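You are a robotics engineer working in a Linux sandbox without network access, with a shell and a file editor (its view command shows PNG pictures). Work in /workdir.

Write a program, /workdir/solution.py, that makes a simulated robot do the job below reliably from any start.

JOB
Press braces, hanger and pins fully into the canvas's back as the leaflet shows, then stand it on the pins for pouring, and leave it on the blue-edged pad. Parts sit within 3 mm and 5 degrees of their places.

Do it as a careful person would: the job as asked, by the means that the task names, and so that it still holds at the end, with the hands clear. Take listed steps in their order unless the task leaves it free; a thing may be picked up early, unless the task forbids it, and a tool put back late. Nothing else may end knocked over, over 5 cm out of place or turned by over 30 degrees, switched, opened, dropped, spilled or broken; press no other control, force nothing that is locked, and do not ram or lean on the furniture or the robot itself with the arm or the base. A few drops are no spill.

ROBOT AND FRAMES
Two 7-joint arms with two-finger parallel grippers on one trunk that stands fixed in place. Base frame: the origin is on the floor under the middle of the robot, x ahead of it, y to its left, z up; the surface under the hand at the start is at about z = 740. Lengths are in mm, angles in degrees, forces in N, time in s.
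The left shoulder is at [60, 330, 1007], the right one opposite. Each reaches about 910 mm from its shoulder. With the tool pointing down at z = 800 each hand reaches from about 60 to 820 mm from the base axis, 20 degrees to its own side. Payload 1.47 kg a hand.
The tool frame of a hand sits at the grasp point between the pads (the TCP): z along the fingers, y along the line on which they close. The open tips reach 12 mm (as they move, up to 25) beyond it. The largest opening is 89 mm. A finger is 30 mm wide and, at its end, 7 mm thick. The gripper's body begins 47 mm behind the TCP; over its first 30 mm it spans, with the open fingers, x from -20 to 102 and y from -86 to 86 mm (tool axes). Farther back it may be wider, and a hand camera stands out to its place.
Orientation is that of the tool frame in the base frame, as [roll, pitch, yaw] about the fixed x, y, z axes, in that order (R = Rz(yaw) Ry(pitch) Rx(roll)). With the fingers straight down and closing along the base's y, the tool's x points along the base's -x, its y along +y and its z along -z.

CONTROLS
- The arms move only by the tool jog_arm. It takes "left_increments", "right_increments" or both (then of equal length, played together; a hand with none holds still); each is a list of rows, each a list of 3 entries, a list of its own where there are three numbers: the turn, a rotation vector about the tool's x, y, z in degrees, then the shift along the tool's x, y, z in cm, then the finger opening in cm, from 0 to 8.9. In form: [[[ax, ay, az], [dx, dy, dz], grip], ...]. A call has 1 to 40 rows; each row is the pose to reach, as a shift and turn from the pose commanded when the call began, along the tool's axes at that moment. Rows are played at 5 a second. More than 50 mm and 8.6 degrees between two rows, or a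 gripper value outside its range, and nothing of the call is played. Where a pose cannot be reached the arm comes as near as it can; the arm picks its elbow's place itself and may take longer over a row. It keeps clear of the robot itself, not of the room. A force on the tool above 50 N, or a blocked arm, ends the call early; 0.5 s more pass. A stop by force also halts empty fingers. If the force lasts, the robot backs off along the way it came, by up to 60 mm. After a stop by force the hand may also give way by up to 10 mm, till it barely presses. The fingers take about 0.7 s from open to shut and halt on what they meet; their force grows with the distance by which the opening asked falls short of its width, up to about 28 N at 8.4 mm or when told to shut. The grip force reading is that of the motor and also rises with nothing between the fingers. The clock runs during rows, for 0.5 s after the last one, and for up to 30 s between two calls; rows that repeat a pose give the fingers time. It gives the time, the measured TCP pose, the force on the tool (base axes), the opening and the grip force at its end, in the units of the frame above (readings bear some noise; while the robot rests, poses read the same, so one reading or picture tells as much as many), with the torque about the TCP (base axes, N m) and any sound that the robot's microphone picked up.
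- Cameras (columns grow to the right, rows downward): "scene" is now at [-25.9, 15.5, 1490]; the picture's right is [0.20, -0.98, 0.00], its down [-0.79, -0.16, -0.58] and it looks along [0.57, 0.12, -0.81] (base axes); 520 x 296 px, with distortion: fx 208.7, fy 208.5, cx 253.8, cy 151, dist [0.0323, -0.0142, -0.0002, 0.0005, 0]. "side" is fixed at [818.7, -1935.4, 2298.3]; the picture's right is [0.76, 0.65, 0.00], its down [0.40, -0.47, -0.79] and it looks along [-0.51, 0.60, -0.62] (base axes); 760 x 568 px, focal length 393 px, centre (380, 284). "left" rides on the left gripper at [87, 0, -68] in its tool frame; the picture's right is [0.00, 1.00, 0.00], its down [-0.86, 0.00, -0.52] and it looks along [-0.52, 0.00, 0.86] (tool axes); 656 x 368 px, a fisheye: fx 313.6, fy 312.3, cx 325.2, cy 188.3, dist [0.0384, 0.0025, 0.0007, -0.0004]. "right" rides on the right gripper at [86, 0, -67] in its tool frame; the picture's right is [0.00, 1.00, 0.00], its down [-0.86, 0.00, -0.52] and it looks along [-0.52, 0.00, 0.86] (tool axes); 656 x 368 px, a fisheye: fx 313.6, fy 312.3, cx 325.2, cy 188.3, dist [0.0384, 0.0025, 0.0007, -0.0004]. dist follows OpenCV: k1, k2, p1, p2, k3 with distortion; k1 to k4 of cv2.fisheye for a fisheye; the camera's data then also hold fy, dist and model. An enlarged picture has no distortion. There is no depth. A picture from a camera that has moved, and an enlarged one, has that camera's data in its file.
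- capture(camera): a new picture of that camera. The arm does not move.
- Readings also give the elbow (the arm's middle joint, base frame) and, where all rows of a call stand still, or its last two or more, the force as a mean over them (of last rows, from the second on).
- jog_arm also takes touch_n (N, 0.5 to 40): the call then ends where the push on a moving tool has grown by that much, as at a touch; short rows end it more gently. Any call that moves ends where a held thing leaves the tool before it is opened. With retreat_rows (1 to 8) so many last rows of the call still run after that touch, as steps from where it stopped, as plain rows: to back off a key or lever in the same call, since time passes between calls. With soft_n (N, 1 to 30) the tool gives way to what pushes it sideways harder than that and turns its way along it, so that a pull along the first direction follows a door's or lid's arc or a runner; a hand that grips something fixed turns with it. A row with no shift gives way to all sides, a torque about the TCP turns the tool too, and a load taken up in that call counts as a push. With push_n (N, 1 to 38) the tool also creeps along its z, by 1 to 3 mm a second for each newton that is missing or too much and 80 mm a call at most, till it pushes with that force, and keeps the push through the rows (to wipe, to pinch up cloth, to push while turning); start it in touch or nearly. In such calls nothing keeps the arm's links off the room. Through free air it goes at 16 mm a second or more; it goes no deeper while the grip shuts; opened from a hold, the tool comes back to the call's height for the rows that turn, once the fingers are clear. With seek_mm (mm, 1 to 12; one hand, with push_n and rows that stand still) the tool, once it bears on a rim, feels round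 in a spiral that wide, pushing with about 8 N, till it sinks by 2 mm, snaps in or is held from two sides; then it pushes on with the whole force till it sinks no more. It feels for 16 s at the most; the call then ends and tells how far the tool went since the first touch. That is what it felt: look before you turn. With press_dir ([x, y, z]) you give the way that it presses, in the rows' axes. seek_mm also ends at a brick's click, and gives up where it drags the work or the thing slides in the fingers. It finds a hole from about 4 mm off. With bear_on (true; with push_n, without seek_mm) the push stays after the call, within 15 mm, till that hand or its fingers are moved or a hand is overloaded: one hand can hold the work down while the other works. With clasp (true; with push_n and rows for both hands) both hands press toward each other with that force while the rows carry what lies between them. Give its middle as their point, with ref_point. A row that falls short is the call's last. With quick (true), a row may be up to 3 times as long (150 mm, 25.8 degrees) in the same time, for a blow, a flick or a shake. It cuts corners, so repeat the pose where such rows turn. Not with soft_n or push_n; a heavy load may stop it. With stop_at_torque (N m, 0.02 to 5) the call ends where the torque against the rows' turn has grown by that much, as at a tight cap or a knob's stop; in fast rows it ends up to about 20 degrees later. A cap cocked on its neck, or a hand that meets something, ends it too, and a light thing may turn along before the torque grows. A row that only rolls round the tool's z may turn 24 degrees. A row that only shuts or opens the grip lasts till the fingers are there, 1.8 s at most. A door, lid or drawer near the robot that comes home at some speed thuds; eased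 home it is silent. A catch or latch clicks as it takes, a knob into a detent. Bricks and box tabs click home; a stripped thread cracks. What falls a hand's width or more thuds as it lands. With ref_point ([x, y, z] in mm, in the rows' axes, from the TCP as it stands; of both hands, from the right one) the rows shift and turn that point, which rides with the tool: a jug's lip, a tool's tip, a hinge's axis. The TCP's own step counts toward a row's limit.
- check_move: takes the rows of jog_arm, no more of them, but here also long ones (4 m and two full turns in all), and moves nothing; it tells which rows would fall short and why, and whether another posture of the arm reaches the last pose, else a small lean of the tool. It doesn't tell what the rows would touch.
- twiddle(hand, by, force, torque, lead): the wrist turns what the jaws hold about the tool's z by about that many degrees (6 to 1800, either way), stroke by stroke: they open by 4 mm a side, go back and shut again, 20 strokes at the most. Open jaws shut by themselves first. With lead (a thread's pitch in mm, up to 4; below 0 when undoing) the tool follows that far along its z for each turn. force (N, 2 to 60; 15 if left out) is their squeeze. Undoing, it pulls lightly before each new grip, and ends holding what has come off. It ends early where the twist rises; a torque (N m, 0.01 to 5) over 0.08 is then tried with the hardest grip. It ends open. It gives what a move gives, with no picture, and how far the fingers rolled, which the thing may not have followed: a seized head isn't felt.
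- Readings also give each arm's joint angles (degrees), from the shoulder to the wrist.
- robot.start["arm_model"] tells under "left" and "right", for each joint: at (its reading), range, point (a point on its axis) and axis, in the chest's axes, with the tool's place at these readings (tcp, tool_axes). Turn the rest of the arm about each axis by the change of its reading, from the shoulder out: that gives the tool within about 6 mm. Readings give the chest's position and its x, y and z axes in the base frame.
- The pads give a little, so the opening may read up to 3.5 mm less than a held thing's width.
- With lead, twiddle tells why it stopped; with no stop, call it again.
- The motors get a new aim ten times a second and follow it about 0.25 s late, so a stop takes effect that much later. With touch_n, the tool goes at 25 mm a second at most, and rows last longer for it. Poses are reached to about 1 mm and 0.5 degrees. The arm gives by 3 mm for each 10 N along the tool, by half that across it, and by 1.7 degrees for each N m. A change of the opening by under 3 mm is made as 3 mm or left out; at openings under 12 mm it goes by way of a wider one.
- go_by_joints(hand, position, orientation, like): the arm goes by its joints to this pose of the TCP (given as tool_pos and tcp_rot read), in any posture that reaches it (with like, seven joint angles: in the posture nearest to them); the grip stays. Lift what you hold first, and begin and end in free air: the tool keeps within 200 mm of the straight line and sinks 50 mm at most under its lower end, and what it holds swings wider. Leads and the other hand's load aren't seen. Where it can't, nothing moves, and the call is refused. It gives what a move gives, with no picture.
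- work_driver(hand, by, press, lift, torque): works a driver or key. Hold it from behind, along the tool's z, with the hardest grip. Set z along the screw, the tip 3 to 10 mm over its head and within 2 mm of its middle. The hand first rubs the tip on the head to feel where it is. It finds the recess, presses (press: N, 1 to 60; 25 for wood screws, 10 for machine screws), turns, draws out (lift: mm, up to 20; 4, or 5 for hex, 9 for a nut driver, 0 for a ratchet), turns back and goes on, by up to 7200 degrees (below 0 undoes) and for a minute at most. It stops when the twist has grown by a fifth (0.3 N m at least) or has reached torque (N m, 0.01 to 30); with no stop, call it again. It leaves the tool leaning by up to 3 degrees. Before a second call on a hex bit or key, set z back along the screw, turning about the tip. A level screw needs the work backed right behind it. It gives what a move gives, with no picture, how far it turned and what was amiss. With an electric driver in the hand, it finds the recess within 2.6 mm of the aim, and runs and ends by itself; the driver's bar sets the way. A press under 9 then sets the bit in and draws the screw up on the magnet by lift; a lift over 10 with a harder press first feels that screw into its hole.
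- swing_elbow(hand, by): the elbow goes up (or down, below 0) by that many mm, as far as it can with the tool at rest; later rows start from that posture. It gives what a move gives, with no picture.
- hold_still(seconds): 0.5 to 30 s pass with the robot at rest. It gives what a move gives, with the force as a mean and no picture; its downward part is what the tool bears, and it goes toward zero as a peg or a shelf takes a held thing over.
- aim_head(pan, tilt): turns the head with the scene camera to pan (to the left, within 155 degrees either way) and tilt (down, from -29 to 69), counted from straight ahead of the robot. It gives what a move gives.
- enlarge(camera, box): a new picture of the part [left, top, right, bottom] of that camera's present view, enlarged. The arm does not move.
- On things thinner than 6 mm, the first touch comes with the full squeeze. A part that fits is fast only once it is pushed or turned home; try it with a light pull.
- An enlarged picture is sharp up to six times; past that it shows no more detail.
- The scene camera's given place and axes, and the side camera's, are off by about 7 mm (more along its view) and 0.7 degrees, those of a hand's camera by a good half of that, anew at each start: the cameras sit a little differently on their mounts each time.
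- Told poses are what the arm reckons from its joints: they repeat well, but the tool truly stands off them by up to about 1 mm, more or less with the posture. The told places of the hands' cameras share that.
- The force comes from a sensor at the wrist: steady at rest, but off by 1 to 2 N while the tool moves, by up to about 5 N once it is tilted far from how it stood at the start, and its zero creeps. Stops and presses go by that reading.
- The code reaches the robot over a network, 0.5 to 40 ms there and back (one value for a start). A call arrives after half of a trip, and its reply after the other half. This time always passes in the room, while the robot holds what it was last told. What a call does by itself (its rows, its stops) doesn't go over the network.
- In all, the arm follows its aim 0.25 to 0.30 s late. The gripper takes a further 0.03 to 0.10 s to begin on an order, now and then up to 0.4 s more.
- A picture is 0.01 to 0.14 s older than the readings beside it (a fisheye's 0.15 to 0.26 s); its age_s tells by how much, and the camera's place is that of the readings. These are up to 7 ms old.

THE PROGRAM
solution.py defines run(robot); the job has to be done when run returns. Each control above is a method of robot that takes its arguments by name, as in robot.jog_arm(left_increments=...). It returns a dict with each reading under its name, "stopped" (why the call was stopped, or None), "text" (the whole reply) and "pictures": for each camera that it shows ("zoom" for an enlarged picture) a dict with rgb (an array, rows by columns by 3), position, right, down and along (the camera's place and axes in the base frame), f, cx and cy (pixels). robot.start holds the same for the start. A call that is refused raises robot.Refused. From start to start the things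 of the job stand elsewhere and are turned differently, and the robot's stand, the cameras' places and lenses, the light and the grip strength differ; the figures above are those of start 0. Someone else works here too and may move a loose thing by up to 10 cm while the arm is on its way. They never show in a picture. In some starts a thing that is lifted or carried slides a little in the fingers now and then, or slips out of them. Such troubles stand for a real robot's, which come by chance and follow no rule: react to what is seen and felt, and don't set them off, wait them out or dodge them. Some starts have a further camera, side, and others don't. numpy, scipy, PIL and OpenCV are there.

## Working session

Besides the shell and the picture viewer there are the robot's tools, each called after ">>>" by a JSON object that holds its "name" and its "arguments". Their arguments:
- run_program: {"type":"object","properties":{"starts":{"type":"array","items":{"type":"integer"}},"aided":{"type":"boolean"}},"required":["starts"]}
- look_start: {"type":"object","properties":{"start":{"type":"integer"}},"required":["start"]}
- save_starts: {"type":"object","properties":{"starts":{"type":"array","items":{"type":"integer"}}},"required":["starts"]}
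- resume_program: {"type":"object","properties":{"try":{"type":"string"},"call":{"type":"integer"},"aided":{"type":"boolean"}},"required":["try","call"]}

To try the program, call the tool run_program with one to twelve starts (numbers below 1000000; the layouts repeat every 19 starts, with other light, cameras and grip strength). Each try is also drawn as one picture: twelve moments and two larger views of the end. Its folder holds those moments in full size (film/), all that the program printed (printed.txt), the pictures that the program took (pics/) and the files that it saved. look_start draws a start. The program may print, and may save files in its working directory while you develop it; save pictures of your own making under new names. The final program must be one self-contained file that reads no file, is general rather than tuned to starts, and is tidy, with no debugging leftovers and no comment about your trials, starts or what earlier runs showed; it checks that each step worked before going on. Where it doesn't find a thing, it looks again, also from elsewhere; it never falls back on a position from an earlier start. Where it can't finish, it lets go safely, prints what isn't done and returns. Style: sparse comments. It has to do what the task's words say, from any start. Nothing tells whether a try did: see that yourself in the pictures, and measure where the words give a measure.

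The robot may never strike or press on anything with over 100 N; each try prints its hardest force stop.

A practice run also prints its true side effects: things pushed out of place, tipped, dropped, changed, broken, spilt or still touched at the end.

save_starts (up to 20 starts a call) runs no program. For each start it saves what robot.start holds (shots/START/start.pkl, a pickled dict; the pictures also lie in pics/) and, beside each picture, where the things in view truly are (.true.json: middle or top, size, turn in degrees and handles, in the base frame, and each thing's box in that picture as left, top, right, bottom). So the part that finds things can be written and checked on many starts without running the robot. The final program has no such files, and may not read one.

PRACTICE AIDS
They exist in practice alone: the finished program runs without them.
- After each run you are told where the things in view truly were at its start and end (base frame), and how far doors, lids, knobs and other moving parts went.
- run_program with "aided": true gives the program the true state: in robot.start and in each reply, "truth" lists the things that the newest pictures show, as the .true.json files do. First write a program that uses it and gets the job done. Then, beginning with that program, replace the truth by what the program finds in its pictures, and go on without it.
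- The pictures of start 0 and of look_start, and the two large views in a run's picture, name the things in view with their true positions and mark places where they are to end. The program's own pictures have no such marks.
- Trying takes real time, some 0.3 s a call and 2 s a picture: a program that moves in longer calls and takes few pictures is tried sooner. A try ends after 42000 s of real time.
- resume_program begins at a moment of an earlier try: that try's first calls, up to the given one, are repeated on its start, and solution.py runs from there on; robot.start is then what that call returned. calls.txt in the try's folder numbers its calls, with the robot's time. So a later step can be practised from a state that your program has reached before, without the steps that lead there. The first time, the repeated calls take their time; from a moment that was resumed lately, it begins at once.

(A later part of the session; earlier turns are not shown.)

```bash
cd /workdir && wc -l src/*.py dev/trace.py && cat src/a_base.py src/c_arm.py
```

```text
  111 src/a_base.py
   59 src/b_picture.py
  377 src/c_arm.py
  151 src/d_outline.py
  152 src/e_sight.py
  121 src/e_sight_pin.py
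  197 src/f_bench.py
   98 src/g_canvas.py
  120 src/g_press.py
   89 src/h_brace.py
  170 src/i_hanger.py
  131 src/j_pins.py
  160 src/k_flip.py
   64 src/l_run.py
   41 dev/trace.py
 2041 total
"""Fit braces, hanger and pins to a pouring canvas and stand it on its pins on the pad."""
from collections import namedtuple
from contextlib import contextmanager, suppress
from functools import lru_cache

import cv2
import numpy as np
from scipy.optimize import least_squares
from scipy.spatial.transform import Rotation

TABLE = 740.0
PAD = np.array([195.0, 240.0])
PAD_BORDER = 36.0

# The canvas's frame: origin in the middle of its back, x along it, y toward the hanger, z out of the back.
CANVAS = np.array([177.8, 139.7])
THICK = 18.0
BAR = 38.0
BACK = TABLE + THICK
PIN_HOLES = np.array([[158.8, 120.6, 0], [-158.8, 120.6, 0], [-158.8, -120.6, 0], [158.8, -120.6, 0]])
HANGER_HOLES = np.array([[19.0, 125.9, 0], [-19.0, 125.9, 0]])

X, Y, Z = np.eye(3)


class Trouble(Exception):
    """A step did not work out."""


def turn(axis, degrees):
    return Rotation.from_rotvec(np.asarray(axis, float) * degrees, degrees=True).as_matrix()


def turned(vector):
    return Rotation.from_rotvec(vector, degrees=True).as_matrix()


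def turn_vector(R):
    return Rotation.from_matrix(R).as_rotvec(degrees=True)


def norm(v):
    return float(np.linalg.norm(v))


def unit(v):
    return np.asarray(v, float) / norm(v)


def heading(degrees):
    return turn(Z, degrees)[:, 0]


def bearing(v):
    return float(np.degrees(np.arctan2(v[1], v[0])))


def wrap(degrees, period=360.0):
    return (degrees + period / 2) % period - period / 2


class Pose:
    def __init__(self, p=(0, 0, 0), R=np.eye(3)):
        self.p, self.R = np.array(p, float), np.array(R, float)

    def __matmul__(self, other):
        return Pose(self.p + self.R @ other.p, self.R @ other.R)

    def __call__(self, points):
        return np.asarray(points, float) @ self.R.T + self.p

    def inv(self):
        return Pose(-self.R.T @ self.p, self.R.T)

    def moved(self, shift):
        return Pose(self.p + shift, self.R)

    def swung(self, R, about):
        return Pose(about + R @ (self.p - about), R @ self.R)

    def toward(self, other, share):
        return Pose(self.p + share * (other.p - self.p), self.R @ turned(share * turn_vector(self.R.T @ other.R)))

    def apart(self, other):
        return norm(other.p - self.p), norm(turn_vector(self.R.T @ other.R))

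    @property
    def yaw(self):
        return bearing(self.R[:, 0])

    def __repr__(self):  #DBG
        return '<%s %s>' % (np.round(self.p, 1), np.round(Rotation.from_matrix(self.R).as_euler('xyz', degrees=True), 1))  #DBG


def flat(x, y, z, yaw):
    return Pose((x, y, z), turn(Z, yaw))


def tool_axes(azimuth, lean=0.0):
    """Fingers down with the camera toward the azimuth; a lean swings the fingers toward the camera's side."""
    return turn(Z, azimuth) @ turn(Y, -lean) @ np.diag([1.0, -1.0, -1.0])


Box = namedtuple('Box', 'pose half')


def box_distance(box, points):
    d = np.abs((points - box.pose.p) @ box.pose.R) - box.half
    return np.linalg.norm(np.maximum(d, 0), axis=-1) + np.minimum(d.max(-1), 0)


class Chain:
    """An arm's kinematics, for many postures at once."""

    def __init__(self, model, chest):
        self.rest, self.range = np.array(model['at']), np.array(model['range'])
        self.points = chest(model['point'])
        self.axes = np.array([unit(chest.R @ a) for a in model['axis']])
        self.tool = chest @ Pose(model['tcp'], np.array(model['tool_axes']).T)
        self.cross = np.array([np.cross(np.eye(3), a) for a in self.axes])

    def forward(self, q):
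        a = np.radians(q - self.rest)[..., None, None]
        R, t = np.tile(np.eye(3), (len(q), 1, 1)), np.zeros((len(q), 3))
        points, axes = np.empty((2, len(q), 7, 3))
        for j, K in enumerate(self.cross):
            points[:, j], axes[:, j] = R @ self.points[j] + t, R @ self.axes[j]
            R = R @ (np.eye(3) + np.sin(a[:, j]) * K + (1 - np.cos(a[:, j])) * (K @ K))
            t = points[:, j] - R @ self.points[j]
        return R @ self.tool.p + t, R @ self.tool.R, points, axes

    def use(self, q):
        return (q - self.range.mean(1)) / (np.ptp(self.range, axis=1) / 2)

    def solve(self, p, R, q, rounds):
        for k in range(rounds + 1):
            p_now, R_now, points, axes = self.forward(q)
            miss = np.hstack([(p - p_now) / 300, Rotation.from_matrix(R @ R_now.transpose(0, 2, 1)).as_rotvec()])
            if k == rounds:
                return q, 300 * np.linalg.norm(miss, axis=1)
            Jt = np.concatenate([np.cross(axes, p_now[:, None] - points) / 300, axes], 2)
            J, u = Jt.transpose(0, 2, 1), self.use(q)
            ease = -(np.array([0, 0, 0.25, 0, 0.08, 0, 0]) * u + 0.3 * u ** 7)[..., None] * (k < rounds - 5)
            step = (ease + Jt @ np.linalg.solve(J @ Jt + 1e-3 * np.eye(6), miss[..., None] - J @ ease))[..., 0]
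            step *= np.minimum(1, 0.4 / (np.abs(step).max(1, keepdims=True) + 1e-9))
            q = np.clip(q + np.degrees(step), self.range[:, 0] + 8, self.range[:, 1] - 8)

    def strain(self, q):
        u = self.use(q)
        return 3 * (u ** 8).sum(1) + 2 * u[:, 2] ** 2 + 0.5 * u[:, 4] ** 2 + (np.maximum(0, 56 - q[:, 3]) / 12) ** 2


OPEN = 89.0
MOUNT = Pose((86.5, 0, -67.5), np.array([[0, 1, 0], [-0.8566, 0, -0.516], [-0.516, 0, 0.8566]]).T)


def tip(gap):
    """How far the fingertips reach beyond the TCP."""
    return float(np.sqrt(54.7 ** 2 - (gap / 2 - 9.5) ** 2)) - 30.0


@lru_cache(maxsize=64)
def finger_balls(gap):
    g, t = gap / 2, tip(gap)
    balls = [(x, g + 3.5, t - z, 3.5) for x in (-11.5, -4, 4, 11.5) for z in (3.5, 10)]
    balls += [(x, g + 6.3, t - z, 6.3) for x in (-9, 0, 9) for z in (19, 30, 42)]
    return np.array([(x, s * y, z, r) for x, y, z, r in balls for s in (1, -1)])


def body_balls(gap):
    balls = [(0, gap / 2 + 14, tip(gap) - 50, 14), (0, 49 + 0.3 * gap, -48 - 0.2 * gap, 12), (0, 27, -64, 26),
             (0, 20, -95, 33), (0, 14, -130, 38), (-46, 10, -92, 16), (-46, 10, -110, 16), (90, 5, -83, 19),
             (55, 0, -110, 8), (0, 10, -165, 42), (0, 0, -205, 45)]
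    return np.array([(x, s * y, z, r) for x, y, z, r in balls for s in (1, -1)])


def placed(balls, p, R):
    return p[:, None] + balls[:, :3] @ R.transpose(0, 2, 1)


def clearance(points, radii, boxes):
    least = (points[..., 2] - TABLE - radii).min(-1)
    for box in boxes:
        least = np.minimum(least, (box_distance(box, points) - radii).min(-1))
    return least


def finger_room(poses, gap, boxes):
    """How far the fingers stay from the boxes at each pose."""
    balls = finger_balls(gap)
    points = placed(balls, np.array([t.p for t in poses]), np.array([t.R for t in poses]))
    return np.min([np.full(len(poses), 99.0)] + [(box_distance(b, points) - balls[:, 3]).min(1) for b in boxes], 0)


class Hand:
    SAFE = TABLE + 130

    def __init__(self, robot, side, things, readings):
        self.robot, self.side, self.things, self.readings = robot, side, things, readings
        self.sign = 1 if side == 'left' else -1
        start = robot.start
        self.chain = Chain(start['arm_model'][side], Pose(start['chest position'], np.array(start['chest axes']).T))
        self.shoulder = self.chain.points[0]
        self.lens = start['pictures'][side]
        self.correction = Pose()
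        self.opening = min(self.gap, OPEN)
        self.settled = True
        self.put_back = None

    def read(self, name):
        return np.array(self.readings[self.side + '_' + name], float)

    @property
    def pose(self):
        return Pose(self.read('tool_pos'), Rotation.from_euler('xyz', self.read('tcp_rot'), degrees=True).as_matrix())

    @property
    def joints(self):
        return self.read('joint angles')

    @property
    def gap(self):
        return float(self.read('finger_gap'))

    @property
    def force(self):
        return self.read('force')

    @property
    def mount(self):
        return MOUNT @ self.correction

    def call(self, name, **arguments):
        reply = getattr(self.robot, name)(**arguments)
        self.readings.update(reply)
        self.settled = name == 'hold_still'
        self.readings['snaps'] += 'snap' in str(reply.get('heard'))
        return reply

    def wait(self, seconds=0.5):
        return self.call('hold_still', seconds=seconds)

    def rows(self, poses, gaps, **options):
        here = self.pose.inv()
        steps = [here @ pose for pose in poses]
        rows = [[turn_vector(s.R).tolist(), (s.p / 10).tolist(), float(np.clip(g, 0, OPEN)) / 10]
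                for s, g in zip(steps, gaps)]
        self.opening = gaps[-1]
        return self.call('jog_arm', **{self.side + '_increments': rows}, **options)

    def move(self, *poses, gap=None, speed=200.0, spin=35.0, **options):
        """Along straight lines through the poses; speeds per second. Tells why it was stopped, if it was."""
        path, last = [], self.pose
        for pose in poses:
            length, angle = last.apart(pose)
            n = max(1, int(np.ceil(5 * max(length / speed, angle / spin))))
            path += [last.toward(pose, (k + 1) / n) for k in range(n)]
            last = pose
        gap = self.opening if gap is None else gap
        calls = -(-len(path) // 40)
        size = -(-len(path) // calls)
        for k in range(0, len(path), size):
            part = path[k:k + size]
            stopped = self.rows(part, [gap] * len(part), **options)['stopped']
            if stopped:
                return stopped
            if self.pose.apart(part[-1])[0] > 1.5:
                self.wait()
        return None

    def go(self, *poses, **options):
        """A move through free air that has to arrive."""
        stopped = self.move(*poses, **options)
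        if not stopped and self.pose.apart(poses[-1])[0] > 2.5:
            stopped = self.move(poses[-1], **options)
        length, angle = self.pose.apart(poses[-1])
        if stopped or length > 5 or angle > 3:
            raise Trouble('the %s hand did not get to its place (%s)' % (self.side, stopped or 'out of reach'))

    def settle(self, pose, tries=3):
        """Closes in on a pose as finely as the arm can."""
        for _ in range(tries):
            length, angle = self.pose.apart(pose)
            if length < 0.35 and angle < 0.2:
                return
            self.move(pose)

    def feel(self, pose, force=6.0):
        """Slowly toward a pose, until something is touched; tells how far short it stopped."""
        self.move(pose, speed=25, spin=10, touch_n=force)
        return norm(pose.p - self.pose.p)

    def push(self, force, poses, way=-Z, **options):
        """Bears along a way with a force while passing the poses."""
        return self.rows(poses, [self.opening] * len(poses), push_n=force, press_dir=(way @ self.pose.R).tolist(), **options)

    def ease_off(self):
        """Takes back the way by which the arm has given under a downward push."""
        self.shift((0.6 * max(0, self.force[2]) + 3) * (Z + 0.35 * heading(bearing(self.pose.p - self.shoulder))), speed=60)

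    def shift(self, by, **options):
        return self.move(self.pose.moved(by), **options)

    def grip(self, gap, slowly=False):
        n = int(np.clip(abs(gap - self.gap) / 3, 1, 25)) if slowly else 1
        gaps = list(np.linspace(self.gap, gap, n + 1)[1:]) + [gap] * 2
        self.rows([self.pose] * len(gaps), gaps)
        return self.gap

    def release(self, lift):
        self.grip(min(OPEN, self.gap + 13), slowly=True)
        self.go(self.pose.moved(lift * Z), speed=80)

    @property
    def holding(self):
        return self.opening == 0 and self.gap > 3

    def clear_view(self):
        if not self.holding and self.gap < OPEN - 3:
            self.grip(OPEN)

    def room(self, q, gap, boxes, fingers=False):
        """The least distance of hand and forearm from the table and the boxes, for each posture."""
        p, R, joints, _ = self.chain.forward(q)
        balls = np.vstack([body_balls(gap), finger_balls(gap)]) if fingers else body_balls(gap)
        forearm = np.stack([joints[:, 4] + s * (joints[:, 3] - joints[:, 4]) for s in (0, 0.25, 0.5, 1)], 1)
        return clearance(np.hstack([placed(balls, p, R), forearm]), np.append(balls[:, 3], [55] * 4), boxes)

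    def limbs(self, q):
        """Boxes round the gripper, the wrist and the forearm in a posture."""
        p, R, joints, _ = (a[0] for a in self.chain.forward(q[None]))
        boxes = [Box(Pose(p, R) @ Pose((0, 0, -z)), np.array(half)) for z, half in ((10, (16, 60, 35)), (130, (45, 65, 90)))]
        along = unit(joints[4] - joints[3])
        aside = unit(np.cross(along, Z + 1e-3 * X))
        forearm = Pose((joints[3] + joints[4]) / 2, np.array([along, aside, np.cross(along, aside)]).T)
        return boxes + [Box(forearm, np.array([norm(joints[4] - joints[3]) / 2 + 50, 50, 50]))]

    def plan(self, ways, costs=None, gap=None, skip=(), fingers=False):
        """The best of several ways, each a list of poses to pass: (its number, the posture to begin it in)."""
        costs = np.zeros(len(ways)) if costs is None else np.array(costs, float)
        gap = self.opening if gap is None else gap
        boxes = [box for name, box in self.things.items() if name not in skip]
        seeds = []
        for way in ways:
            out = -self.sign * bearing(way[0].p - self.shoulder)
            seeds += [self.joints] + [(out, 30, 0, 100, a, b, c) for a, b in ((0, 50), (0, -40), (90, 60), (-90, 60))
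                                      for c in (-100, 100)]
        each = len(seeds) // len(ways)
        which, q = np.repeat(np.arange(len(ways)), each), np.array(seeds, float)
        worst, first = np.zeros(len(q)), q
        for k in range(len(ways[0])):
            p, R = np.array([w[k].p for w in ways])[which], np.array([w[k].R for w in ways])[which]
            before = q
            q, miss = self.chain.solve(p, R, q, 16 if k else 30)
            room = self.room(q, gap, boxes, fingers)
            worst = np.maximum(worst, self.chain.strain(q) + np.maximum(0, 20 - room) / 6)
            good = (miss < 2) & (room > 2) & (q[:, 3] > 36)
            if k:
                good &= np.abs(q - before).max(1) < 30 + 1.5 * max(w[k - 1].apart(w[k])[1] for w in ways)
            if not good.any():
                return None
            which, q, worst, first = which[good], q[good], worst[good], (first if k else q)[good]
        best = np.argmin(worst + costs[which] + np.abs(first - self.joints).max(1) / 200)
        return int(which[best]), first[best]

    def by_joints(self, q):
        """Along a straight line of the joints, in short legs so that the tool keeps to the foreseen path."""
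        start = self.joints
        legs = int(np.ceil(np.max(np.abs(q - start) / (45, 45, 60, 60, 70, 60, 150))))
        for k in range(1, legs + 1):
            like = start + (q - start) * k / legs
            p, R = (a[0] for a in self.chain.forward(like[None])[:2])
            try:
                reply = self.call('go_by_joints', hand=self.side, position=p.tolist(), like=like.tolist(),
                                  orientation=Rotation.from_matrix(R).as_euler('xyz', degrees=True).tolist())
            except self.robot.Refused:
                self.go(Pose(p, R))
                continue
            if reply['stopped']:
                raise Trouble('the %s arm was stopped on its way' % self.side)

    def crowding(self, *postures):
        """By how much a route through the postures comes nearer to things than it should."""
        q = np.vstack([np.linspace(a, b, 20) for a, b in zip(postures, postures[1:])])
        room = self.room(q, self.opening, list(self.things.values()), fingers=True)
        gone = np.append(0, np.linalg.norm(np.diff(self.chain.forward(q)[0], axis=0), axis=1).cumsum())
        wanted = np.minimum(45, np.minimum(room[0] + 0.15 * gone, room[-1] + 0.15 * (gone[-1] - gone)) - 3)
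        return max(0, (wanted - room).max())

    def raised(self, q, height):
        p, R = self.chain.forward(q[None])[:2]
        for back in (0, 30, 60, 100):
            aim = p + Z * max(0, height - p[0, 2]) - back * heading(bearing(p[0] - self.shoulder))
            high, miss = self.chain.solve(aim, R, q[None], 16)
            if miss[0] < 2:
                return high[0], Pose(aim[0], R[0])
        return q, Pose(p[0], R[0])

    def rise(self, height=None):
        height = height or self.SAFE
        if self.pose.p[2] < height - 5:
            self.move(self.raised(self.joints, height)[1])

    def routes(self, q):
        """Postures to pass on the way to another, the plainest routes first."""
        start, above = self.joints, self.raised(q, self.SAFE)[0]
        yield [above]
        for height in (70, 170, 290):
            yield [self.raised(start, self.SAFE + height)[0], self.raised(q, self.SAFE + height)[0]]
        chance = np.random.default_rng(0)
        for spread in np.linspace(10, 45, 150):
            via = start + chance.uniform(0, 0.7) * (above - start) + chance.normal(0, spread, 7)
            yield [np.clip(via, self.chain.range[:, 0] + 15, self.chain.range[:, 1] - 15), above]

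    def travel(self, pose, q):
        """To a pose in free air, in the planned posture."""
        if np.abs(q - self.joints).max() < 25 and not self.crowding(self.joints, q):
            return self.go(pose)
        self.rise()
        least, best = np.inf, None
        for route in self.routes(q):
            crowding = self.crowding(self.joints, *route, q)
            if crowding < least:
                least, best = crowding, route
            if not crowding:
                break
        if least: dbg('crowded route', least)  #DBG
        for posture in best:
            self.by_joints(posture)
        self.go(pose)

    def begin(self, ways, costs=None, **options):
        """Plans, and travels to the first pose of the best way; tells that way's number."""
        found = self.plan(ways, costs, **options)
        if found is None:
            raise Trouble('the %s hand cannot reach there' % self.side)
        self.travel(ways[found[0]][0], found[1])
        return found[0]

    def park(self):
        rest = Pose(self.shoulder + (240, self.sign * 170, 0), tool_axes(self.sign * 35))
        if self.pose.apart(rest)[0] > 20:
            self.begin([[rest]])

    def viewpoint(self, target, distance, azimuth, slant=0.0, off=0.0):
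        """The tool pose whose camera sees the target from a distance, slanting toward the azimuth from straight down.

        off turns the camera further, so that the target lies that far from the picture's middle, away from the fingers.
        """
        R = tool_axes(azimuth, 31.06 + slant - off)
        sight = turn(Z, azimuth) @ turn(Y, -slant) @ -Z
        return Pose(target - distance * sight - R @ self.mount.p, R)

    def visit(self, target, distance, slants=(0, 15, 30, 45), off=10.0):
        """Brings the camera over the target, as nearly straight above it as can be."""
        out = bearing(target - self.shoulder)
        options = [(a, s) for a in (0, -30, 30, -60, 60, -100, 100) for s in slants]
        self.begin([[self.viewpoint(target, distance, out + a, s, off)] for a, s in options],
                   [abs(a) / 100 + abs(s - slants[0]) / 5 for a, s in options], fingers=True)

    def look(self, points, margin=0.0):
        """An enlarged picture of the points and a margin round them, with the fingers marked as hidden."""
        if not self.settled:
            self.wait()
        q = (self.pose @ self.mount).inv()(np.atleast_2d(points))
        r = np.hypot(q[:, 0], q[:, 1]) + 1e-9
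        angle = np.arctan2(r, q[:, 2])
        lens = self.lens
        uv = q[:, :2] * (lens['f'] * angle * (1 + lens['dist'][0] * angle ** 2) / r)[:, None] + (lens['cx'], lens['cy'])
        spare = lens['f'] * margin / np.linalg.norm(q, axis=1).min()
        size = np.array(lens['rgb'].shape[1::-1])
        low, high = np.clip(uv.min(0) - spare, (60, 0), size - 60), np.clip(uv.max(0) + spare, 60, size - (60, 0))
        half = np.minimum(np.maximum((high - low) / 2, 52), size / 2)
        middle = np.clip((low + high) / 2, half, size - half)
        box = np.round(np.concatenate([middle - half, middle + half])).astype(int).tolist()
        picture = Picture(self.robot.enlarge(camera=self.side, box=box)['pictures']['zoom'], self.correction)
        self.hide_fingers(picture)
        return picture

    def hide_fingers(self, picture):
        g, t = self.gap / 2, tip(self.gap)
        e = 1.5 if norm(self.correction.p) else 7.0
        for s in (1, -1):
            for ys, zs in (((g - e, g + 7 + e), (t + e, t - 15)), ((g - e, g + 13 + e), (t - 12 + e, t - 45)),
                           ((min(g, 8) - e, g + 45), (t - 38 + e, -75))):
                picture.hide(self.pose([(x, s * y, z) for x in (-16 - e, 16 + e) for y in ys for z in zs]))
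```

```bash
cd /workdir && cat src/f_bench.py src/g_canvas.py src/g_press.py
```

```text
class Bench:
    """The hands, and what is known of the things on the table."""

    def __init__(self, robot):
        self.robot, self.things = robot, {}
        self.readings = dict(robot.start, snaps=0)
        self.left, self.right = (Hand(robot, side, self.things, self.readings) for side in ('left', 'right'))
        self.pad = self.canvas = None
        self.scene_error = np.zeros(3)
        self.fitted, self.laid, self.pins = {}, {}, []

    @property
    def snaps(self):
        return self.readings['snaps']

    def other(self, hand):
        return self.right if hand is self.left else self.left

    def use(self, hand):
        """Takes the other hand out of the way."""
        self.other(hand).park()
        return hand

    def put_canvas(self, pose):
        self.canvas = pose
        self.things['canvas'] = Box(pose @ Pose((0, 0, -THICK / 2)), np.append(CANVAS, THICK / 2))
        for name, box in self.fitted.items():
            self.things[name] = Box(pose @ box.pose, box.half)

    def put_fitted(self, name, box):
        self.fitted[name] = box
        self.put_canvas(self.canvas)

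    def scene_pictures(self):
        """Pictures from the head with the arms out of the way, first as it stands and then turned about."""
        self.left.park()
        self.right.park()
        self.left.wait()
        for pan in (None, 0, 25, -25):
            if pan is not None:
                self.robot.aim_head(pan=pan, tilt=50)
                self.left.wait()
            picture = Picture(self.robot.enlarge(camera='scene', box=[120, 45, 390, 199])['pictures']['zoom'])
            picture.camera = picture.camera.moved(-self.scene_error)
            yield picture

    def spot_canvas(self, picture):
        score, pose = search([picture], Grid(flat(600, 50, BACK, 0), (420, 520), 4), FRAME, range(0, 180, 2))[0]
        return fit_outline([picture], pose, FRAME, (8, 4), step=8)[0] if score > 0.5 else None

    def survey(self):
        for picture in self.scene_pictures():
            score, pad = find_pad(picture)
            canvas, leaflet = self.spot_canvas(picture), find_leaflet(picture, pad)
            dbg('pad', score, pad, 'canvas', canvas, 'leaflet', leaflet)  #DBG
            if score > 0.08 and canvas and leaflet:
                break
        else:
            raise Trouble('the pad, the canvas and the leaflet were not all found')
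        self.pad = fit_outline([picture], pad, PAD_EDGES, (10, 5), step=10)[0]
        self.put_leaflet(leaflet)
        self.put_canvas(canvas)
        pictures = self.calibrate(self.left)
        if norm(canvas.p - self.canvas.p) < 45:
            self.scene_error = canvas.p - self.canvas.p
        self.put_leaflet(leaflet.moved(-self.scene_error))
        self.pad = fit_outline(pictures, self.pad.moved(-self.scene_error), PAD_EDGES, (14, 7, 3), step=10)[0]
        self.pad = flat(*self.pad.p, wrap(self.pad.yaw, 180))

    def put_leaflet(self, foot):
        self.things['leaflet'] = Box(foot @ SHEET @ Pose((0, SHEET_HALF[1], -20)), np.append(SHEET_HALF + 8, 28))

    def see_canvas(self, hand):
        """Finds the canvas, which lies on its face, from above."""
        self.use(hand)
        if self.canvas.R[2, 2] < 0.9:
            self.put_canvas(flat(*self.canvas.p[:2], BACK, self.canvas.yaw))
        for attempt in range(3):
            hand.visit(self.canvas.p, 400, off=2)
            hand.clear_view()
            picture = hand.look(self.canvas(corners(np.append(CANVAS, 0))), 25 + 80 * attempt)
            score, pose = search([picture], Grid(Pose(self.canvas.p), 360, 3), FRAME, range(0, 180, 2))[0]
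            pose, _ = fit_outline([picture], pose, FRAME, (6, 3), step=6)
            ways = [(p, find_rings(picture, p, 7)) for p in (pose, pose @ flat(0, 0, 0, 180))]
            pose, sights = max(ways, key=lambda w: len(w[1]) + 0.5 * w[0].R[:, 0] @ self.canvas.R[:, 0])
            dbg('canvas', score, pose, [len(w[1]) for w in ways])  #DBG
            if score > 0.45 and back_up(picture, pose):
                self.put_canvas(fit_rings(sights, pose) if len(sights) > 1 else pose)
                dbg('   ->', self.canvas, true(self.robot, 'pouring canvas'))  #DBG
                if len(ways[0][1]) != len(ways[1][1]) or 'hanger' in self.fitted:
                    return picture
            else:
                self.put_canvas(next(filter(None, map(self.spot_canvas, self.scene_pictures())), self.canvas))
        raise Trouble('the canvas was not found')

    def check_canvas(self, picture):
        """Corrects the canvas's place from a close picture; tells whether it was there."""
        for name in self.fitted:
            if 'brace' not in name:
                picture.hide(self.things[name].pose(corners(self.things[name].half + 3)))
        shifts = [(x, y, 0) for x in (0, -4, 4) for y in (0, -4, 4)]
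        pose, share = refit([picture], self.canvas, FRAME + 3 * POCKETS, shifts, (3, 1.5, 1), (4, 4, 0.01, 0.01, 0.01, 1.5), 2.5)
        dbg('check canvas', pose, share)  #DBG
        if share > 0.5:
            self.put_canvas(pose)
        return share > 0.5

    def check_holes(self, picture, holes):
        """Corrects the canvas's place so that these holes lie where a close picture shows them."""
        if not self.check_canvas(picture):
            return False
        found = [(hole, find_ring(picture, self.canvas(hole), 4)) for hole in holes]
        shifts = [picture.on_level(uv, BACK) - self.canvas(hole) for hole, uv in found if uv is not None]
        dbg('holes', shifts)  #DBG
        if shifts:
            self.put_canvas(self.canvas.moved(np.mean(shifts, 0)))
        return bool(shifts)

    def calibrate(self, hand):
        """Learns the camera's seat on the hand from the canvas's rings."""
        for _ in range(3):
            pictures = [self.see_canvas(hand)]
            sights, canvas = find_rings(pictures[0], self.canvas, 7), self.canvas
            near = min(canvas(PIN_HOLES), key=lambda p: abs(norm(p - hand.shoulder) - 560))
            for target, distance, azimuth, slant, margin in (
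                    (canvas.p, 330, 80, 0, 220), (near, 170, 80, 0, 25), (near, 170, 0, 30, 25),
                    (near, 170, -80, 0, 25), (canvas.p, 330, -80, 0, 220), (canvas.p, 330, 0, 30, 220)):
                options = [(a, s) for a in (1, 0.75, 0.5, 0.25) for s in (0, 15, 30)]
                hand.begin([[hand.viewpoint(target, distance, bearing(target - hand.shoulder) + a * azimuth, slant + s, 5)]
                            for a, s in options], [3 - 3 * a + s / 15 for a, s in options], fingers=True)
                pictures.append(hand.look(target, margin))
                sights += find_rings(pictures[-1], canvas, 13)
                hand.correction, canvas, agreeing = fit_camera(sights, canvas)
            dbg('calibration', len(sights), hand.correction, canvas, agreeing)  #DBG
            if agreeing >= max(15, 0.8 * len(sights)):
                self.put_canvas(canvas)
                return pictures
            hand.correction = Pose()
        raise Trouble('the %s camera could not be measured' % hand.side)

    def scan(self, hand, area):
        """Pictures from above that show each place of an area of the table twice."""
        self.use(hand)
        a, b = area.half
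        pictures = []
        for x, distance, half in ((-0.46 * a, 320, 0.63 * a), (0.46 * a, 320, 0.63 * a), (0, 430, a)):
            hand.visit(area.pose((x, 0, 0)), distance, off=2)
            hand.clear_view()
            pictures.append(hand.look(area.pose((x, 0, 0) + corners((half, b, 0)))))
        return pictures

    def areas(self, side):
        """Where to look for things that belong to one side of the pad: there first, then everywhere else."""
        for y, b in ((340 * side, 200), (0, 250), (600 * side, 150), (-340 * side, 200)):
            middle = self.pad @ Pose((10, y, 0))
            if abs(middle.p[1]) < 800:
                yield self.left if middle.p[1] > 100 else self.right, Box(middle, (270, b))

    def see_brace(self, brace):
        self.things.pop(brace.name, None)
        for hand, area in self.areas(1):
            for shift, distance in ((0, 440), (-100, 380), (100, 380)):
                self.use(hand).visit(area.pose((shift, 0, 0)), distance, off=2)
                hand.clear_view()
                picture = hand.look(area.pose(corners((*area.half, 0))))
                pose, share = find_brace(picture, brace, Grid(area.pose.moved(25 * Z), area.half, 2))
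                if share > 0.65:
                    dbg('   ->', pose, true(self.robot, brace.name))  #DBG
                    self.things[brace.name] = Box(pose @ Pose(-Z * brace.half[2]), brace.half)
                    self.things.setdefault('rest of ' + brace.name, Box(flat(*pose.p[:2], TABLE + 9, pose.yaw), (112, 28, 9)))
                    return pose
        raise Trouble('the %s was not found' % brace.name)

    def see_small_parts(self):
        """Looks over one area after another, notes the loose pins and their block, and yields the pictures."""
        self.put_pins([])
        for k, (hand, area) in enumerate(self.areas(-1)):
            pictures = self.scan(hand, area)
            block = find_block(pictures, area) if k == 0 else None
            if block:
                self.things['block'] = Box(block @ Pose(-Z * BLOCK[2]), BLOCK)
            known = [pin_middle(p) for p in self.pins] + list(self.canvas(PIN_HOLES + Z * PIN_HEIGHT / 2))
            found = [p for p in find_pins(pictures, area) if np.linalg.norm(known - pin_middle(p), axis=1).min() > 13]
            self.put_pins(self.pins + found)
            yield hand, area, pictures

    def put_pins(self, pins):
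        self.pins = pins
        for name in [name for name in self.things if name.startswith('loose pin')]:
            del self.things[name]
        for k, pin in enumerate(pins):
            self.things['loose pin %d' % k] = Box(Pose(pin_middle(pin), pin.R), (9.5, 9.5, PIN_HEIGHT / 2))

    def boxes(self, but=()):
        return [box for name, box in self.things.items() if name not in but]


def pinch(place, R, gap, depth):
    """The tool pose whose fingertips, at that gap, reach by depth past a place between them."""
    return Pose(place + R[:, 2] * (depth - tip(gap)), R)


def bar_grip(bar, offset, azimuth, lean=0.0):
    """A grip from above across one of the canvas's four bars, in the canvas's frame."""
    place = (offset, CANVAS[1 - bar % 2] - BAR / 2, 3.5 - THICK + 15 * np.sin(np.radians(abs(lean))))
    return flat(0, 0, 0, 90 * bar) @ pinch(np.array(place), tool_axes(azimuth, lean), BAR, 0)


def take_bar(bench, hand, grip):
    """Grips the canvas, starting from above the grip."""
    hand.grip(BAR + 18)
    picture = hand.look(bench.canvas(grip.p - grip.R[:, 2] * -15), 110)
    canvas, share = fit_outline([picture], bench.canvas, FRAME + POCKETS, (5, 2.5), (4, 4, 0.01, 0.01, 0.01, 1))
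    dbg('take_bar', canvas, share)  #DBG
    if share < 0.4 or canvas.apart(bench.canvas)[0] > 5:
        raise Trouble('the canvas is not where it was')
    pose = bench.canvas @ grip
    hand.go(pose.moved(20 * Z))
    if hand.feel(pose) > 3:
        raise Trouble('the fingers met something over the canvas')
    hand.put_back = None
    if abs(hand.grip(0) - BAR) > 3:
        raise Trouble('the canvas was missed')
    hand.put_back = lambda: hand.feel(Pose(np.append(hand.pose.p[:2], pose.p[2]), hand.pose.R), 8)


def clear_place(bench, yaw, cost):
    """The cheapest place on the pad for the canvas at that yaw that keeps well clear of other things."""
    rim = along_edges(rectangle(*CANVAS, -8), 15)[0]
    boxes = bench.boxes(but=['canvas', *bench.fitted])
    nearest = np.abs(PIN_HOLES @ turn(Z, yaw)[0]).max() + 5 - PAD[0]

    def badness(pose):
        room = min(box_distance(box, pose(rim)).min() for box in boxes)
        return max(0, 40 - room) + 10 * max(0, 18 - room) + cost(pose)

    return min((bench.pad @ flat(x, y, THICK, yaw) for x in np.arange(nearest, 1, 10) for y in range(-100, 61, 10)), key=badness)


def work_place(bench, yaw):
    def cost(pose):
        far = np.linalg.norm((pose(PIN_HOLES) - bench.right.shoulder)[:, :2], axis=1).max()
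        return max(0, far - 800) / 4 + abs(pose.p[0] - 520) / 20 + abs(pose.p[1] - bench.pad.p[1]) / 20

    return clear_place(bench, yaw, cost)


def carry_canvas(bench, goal):
    """Lifts the canvas by a bar and lays it at the goal; tells whether a hand could do that in one go."""
    start, lift = bench.canvas, 38 * Z
    swing = np.append(bench.pad((-70, 0, 0))[0], goal.p[1:]) + lift
    twist = wrap(goal.yaw - start.yaw)
    paths = []
    for angle in [twist] + [twist - np.sign(twist) * 360] * (abs(twist) > 150):
        turning = [flat(*swing, start.yaw + a) for a in np.linspace(0, angle, 7)] if abs(angle) > 12 else []
        paths.append([start.moved(60 * Z), start, start.moved(lift), *turning, goal.moved(lift), goal])
    grips = [(bar_grip(bar, s * offset, azimuth, lean), bar % 2 + offset / 50 + abs(lean) / 8)
             for bar in range(4) for offset in ((46, 85), (34, 65))[bar % 2] for s in (1, -1)
             for azimuth in (0, 180) for lean in (0, 15, -15)]
    boxes = bench.boxes(but=['canvas'])
    options = [(path, grip, cost) for path in paths for grip, cost in grips
               if finger_room([start @ grip, goal @ grip], BAR + 18, boxes).min() > 2]
    for hand in (bench.left, bench.right):
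        found = hand.plan([[pose @ grip for pose in path] for path, grip, _ in options], [o[2] for o in options],
                          BAR + 18, skip=['canvas', *bench.fitted])
        if found:
            break
    else:
        return False
    path, grip, _ = options[found[0]]
    bench.use(hand).travel(path[0] @ grip, found[1])
    take_bar(bench, hand, grip)
    hand.go(*[pose @ grip for pose in path[2:-1]], (goal @ grip).moved(8 * Z), speed=100, spin=25)
    hand.feel(goal @ grip, 8)
    bench.put_canvas(goal)
    hand.grip(BAR + 18)
    hand.go(hand.pose.moved(60 * Z))
    return True


def lay_out_canvas(bench, yaw=90):
    """Brings the canvas to where both hands reach it, lying across in front of the robot."""
    goal = work_place(bench, yaw)
    for _ in range(4):
        bench.see_canvas(bench.left)
        length, angle = bench.canvas.apart(goal)
        dbg('lay out', goal, length, angle)  #DBG
        if length < 15 and angle < 4:
            return
        stops = sorted((work_place(bench, yaw + a) for a in (90, -90)), key=lambda stop: bench.canvas.apart(stop)[1])
        if not any(carry_canvas(bench, stop) for stop in [goal] + stops):
            break
    raise Trouble('the canvas could not be laid out')


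def lowest_finger(pose, gap):
    balls = finger_balls(gap)
    return (pose(balls[:, :3])[:, 2] - balls[:, 3]).min()


def cramped(bench, pose, gap, name):
    """The cost of bringing the open fingers down to a pose round the named thing; high where they would touch."""
    room = finger_room([pose.moved(z * Z) for z in (0, 8, 18)], gap, bench.boxes(but=[name])).min()
    return max(0, 6 - room) / 2 if room > 1 and lowest_finger(pose, gap) > TABLE + 0.5 else 99


def approach(bench, hand, options):
    """Brings the hand over the cheapest grip that it has room for and can reach; tells that option.

    An option is the thing's name and pose, the grip in its frame, the width gripped and a cost.
    """
    options = [(cost + crowding, (name, pose, grip, width)) for name, pose, grip, width, cost in options
               for crowding in [cramped(bench, pose @ grip, width + 9, name)] if crowding < 20]
    options.sort(key=lambda option: option[0])
    for batch in (options[:25], options[25:200]):
        ways = [[(pose @ grip).moved(z * Z) for z in (70, 0)] for _, (_, pose, grip, _) in batch]
        found = batch and hand.plan(ways, [cost for cost, _ in batch], batch[0][1][3] + 9)
        if found:
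            bench.use(hand).travel(ways[found[0]][0], found[1])
            return batch[found[0]][1]
    return None


def pinch_at(hand, pose, width, what):
    """Lowers the open fingers round a thing and shuts them on it."""
    hand.put_back = None
    hand.go(pose.moved(20 * Z))
    hand.settle(pose.moved(20 * Z), 1)
    if hand.feel(pose, 4) > 2.5:
        raise Trouble('the fingers met something over the ' + what)
    if abs(hand.grip(0, slowly=True) - width) > 3.5:
        raise Trouble('the %s was missed' % what)
    hand.put_back = lambda: (hand.begin([[pose.moved(45 * Z)]]), hand.feel(pose, 4))


def put_aside(bench, hand, middle, underside):
    """Lays a small thing, with its middle at that point of the tool, on a free spot that is easy to reach."""
    spots = bench.pad([(x, y, 0) for x in range(-150, 121, 15) for y in range(-440, 100, 15)])
    room = np.min([box_distance(box, spots + 10 * Z) for box in bench.boxes()], 0)
    cost = np.maximum(0, 75 - room) / 8 + np.abs(np.linalg.norm((spots - bench.right.shoulder)[:, :2], axis=1) - 470) / 60
    options = [(k, a) for k in np.argsort(cost)[:36:6] for a in (0, 50, -50, 100, -100)]
    turns = [turn(Z, a) @ hand.pose.R for _, a in options]
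    poses = [Pose(spots[k] - underside * Z - R @ middle, R) for (k, _), R in zip(options, turns)]
    pose = poses[hand.begin([[p.moved(50 * Z), p] for p in poses], [cost[k] + abs(a) / 100 for k, a in options])]
    hand.go(pose.moved(12 * Z))
    hand.feel(pose.moved(0.5 * Z), 3)
    hand.release(50)


def fingertips_at(place, azimuth, lean):
    """The pose of a shut hand that bears on a place from above."""
    return Pose(place, tool_axes(azimuth, lean)) @ Pose((13 * np.sign(lean), 0, -tip(0) - 2 * np.tan(np.radians(abs(lean)))))


def bring_fingertips(bench, place, skip):
    """Brings a shut hand over a place, as upright as can be; tells the hand, its azimuth and its lean."""
    for leans in ((0,), (5, 10), (16, 24)):
        options = [(a, lean) for lean in leans for a in (0, -40, 40, -80, 80)]
        for hand in sorted((bench.left, bench.right), key=lambda h: norm(h.pose.p - place) + 2 * norm(h.shoulder - place)):
            out = bearing(place - hand.shoulder)
            poses = [fingertips_at(place, out + a, lean) for a, lean in options]
            found = hand.plan([[pose.moved(40 * Z), pose.moved(-12 * Z)] for pose in poses],
                              [lean / 4 + abs(a) / 200 for a, lean in options], 0, skip)
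            if found:
                bench.use(hand).travel(poses[found[0]].moved(40 * Z), found[1])
                return hand, out + options[found[0]][0], options[found[0]][1]
    raise Trouble('no hand reaches the place to press')


def press(bench, spot, name):
    """Presses on a spot, given in the canvas's frame, ever harder until the part snaps home; tells how proud it stands."""
    hand, azimuth, lean = bring_fingertips(bench, bench.canvas(spot), ['canvas', name])
    hand.put_back = None
    hand.grip(0)
    if not bench.check_canvas(hand.look(bench.canvas(spot), 130)):
        raise Trouble('the canvas is not where it was')
    pose = fingertips_at(bench.canvas(spot), azimuth, lean)
    hand.go(pose.moved(15 * Z))
    if hand.move(pose.moved(-5 * Z), speed=20, touch_n=4):
        dbg('press', hand.side, lean, name, spot, hand.pose.p[2] - pose.p[2])  #DBG
        for force in (12, 22, 30, 38, 38):
            if force == 12 or bench.snaps == bench.laid[name]:
                hand.push(force, [hand.pose] * 10, soft_n=1)
                dbg('   ', force, hand.force, hand.pose.p - pose.p, bench.snaps - bench.laid[name])  #DBG
    proud = hand.pose.p[2] - pose.p[2]
    hand.ease_off()
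    hand.go(pose.moved(40 * Z))
    return proud


def fit(bench, name, lay, spots, box):
    """Lays a part in its seat, unless it lies there already, and presses it until it is heard to snap home."""
    if name not in bench.laid:
        snaps = bench.snaps
        lay()
        bench.laid[name] = snaps
        bench.put_fitted(name, box)
    for spot in spots:
        proud = press(bench, spot, name)
        if bench.snaps > bench.laid[name]:
            return
        if proud < -3.5:
            break
    del bench.laid[name], bench.fitted[name], bench.things[name]
    raise Trouble('the %s did not snap home' % name)


def wiggle(hand, part, force, radius, twist=0.0):
    """Bears down lightly while the held part goes round a widening spiral, so that it drops into its seat."""
    here = hand.pose
    angles, radii = 0.8 * np.arange(39), np.linspace(0.3, 1, 39)
    hand.push(force, [here.swung(turn(Z, twist * r * np.sin(1.7 * a)), part).moved(radius * r * heading(np.degrees(a)))
                      for a, r in zip(angles, radii)] + [here])
```

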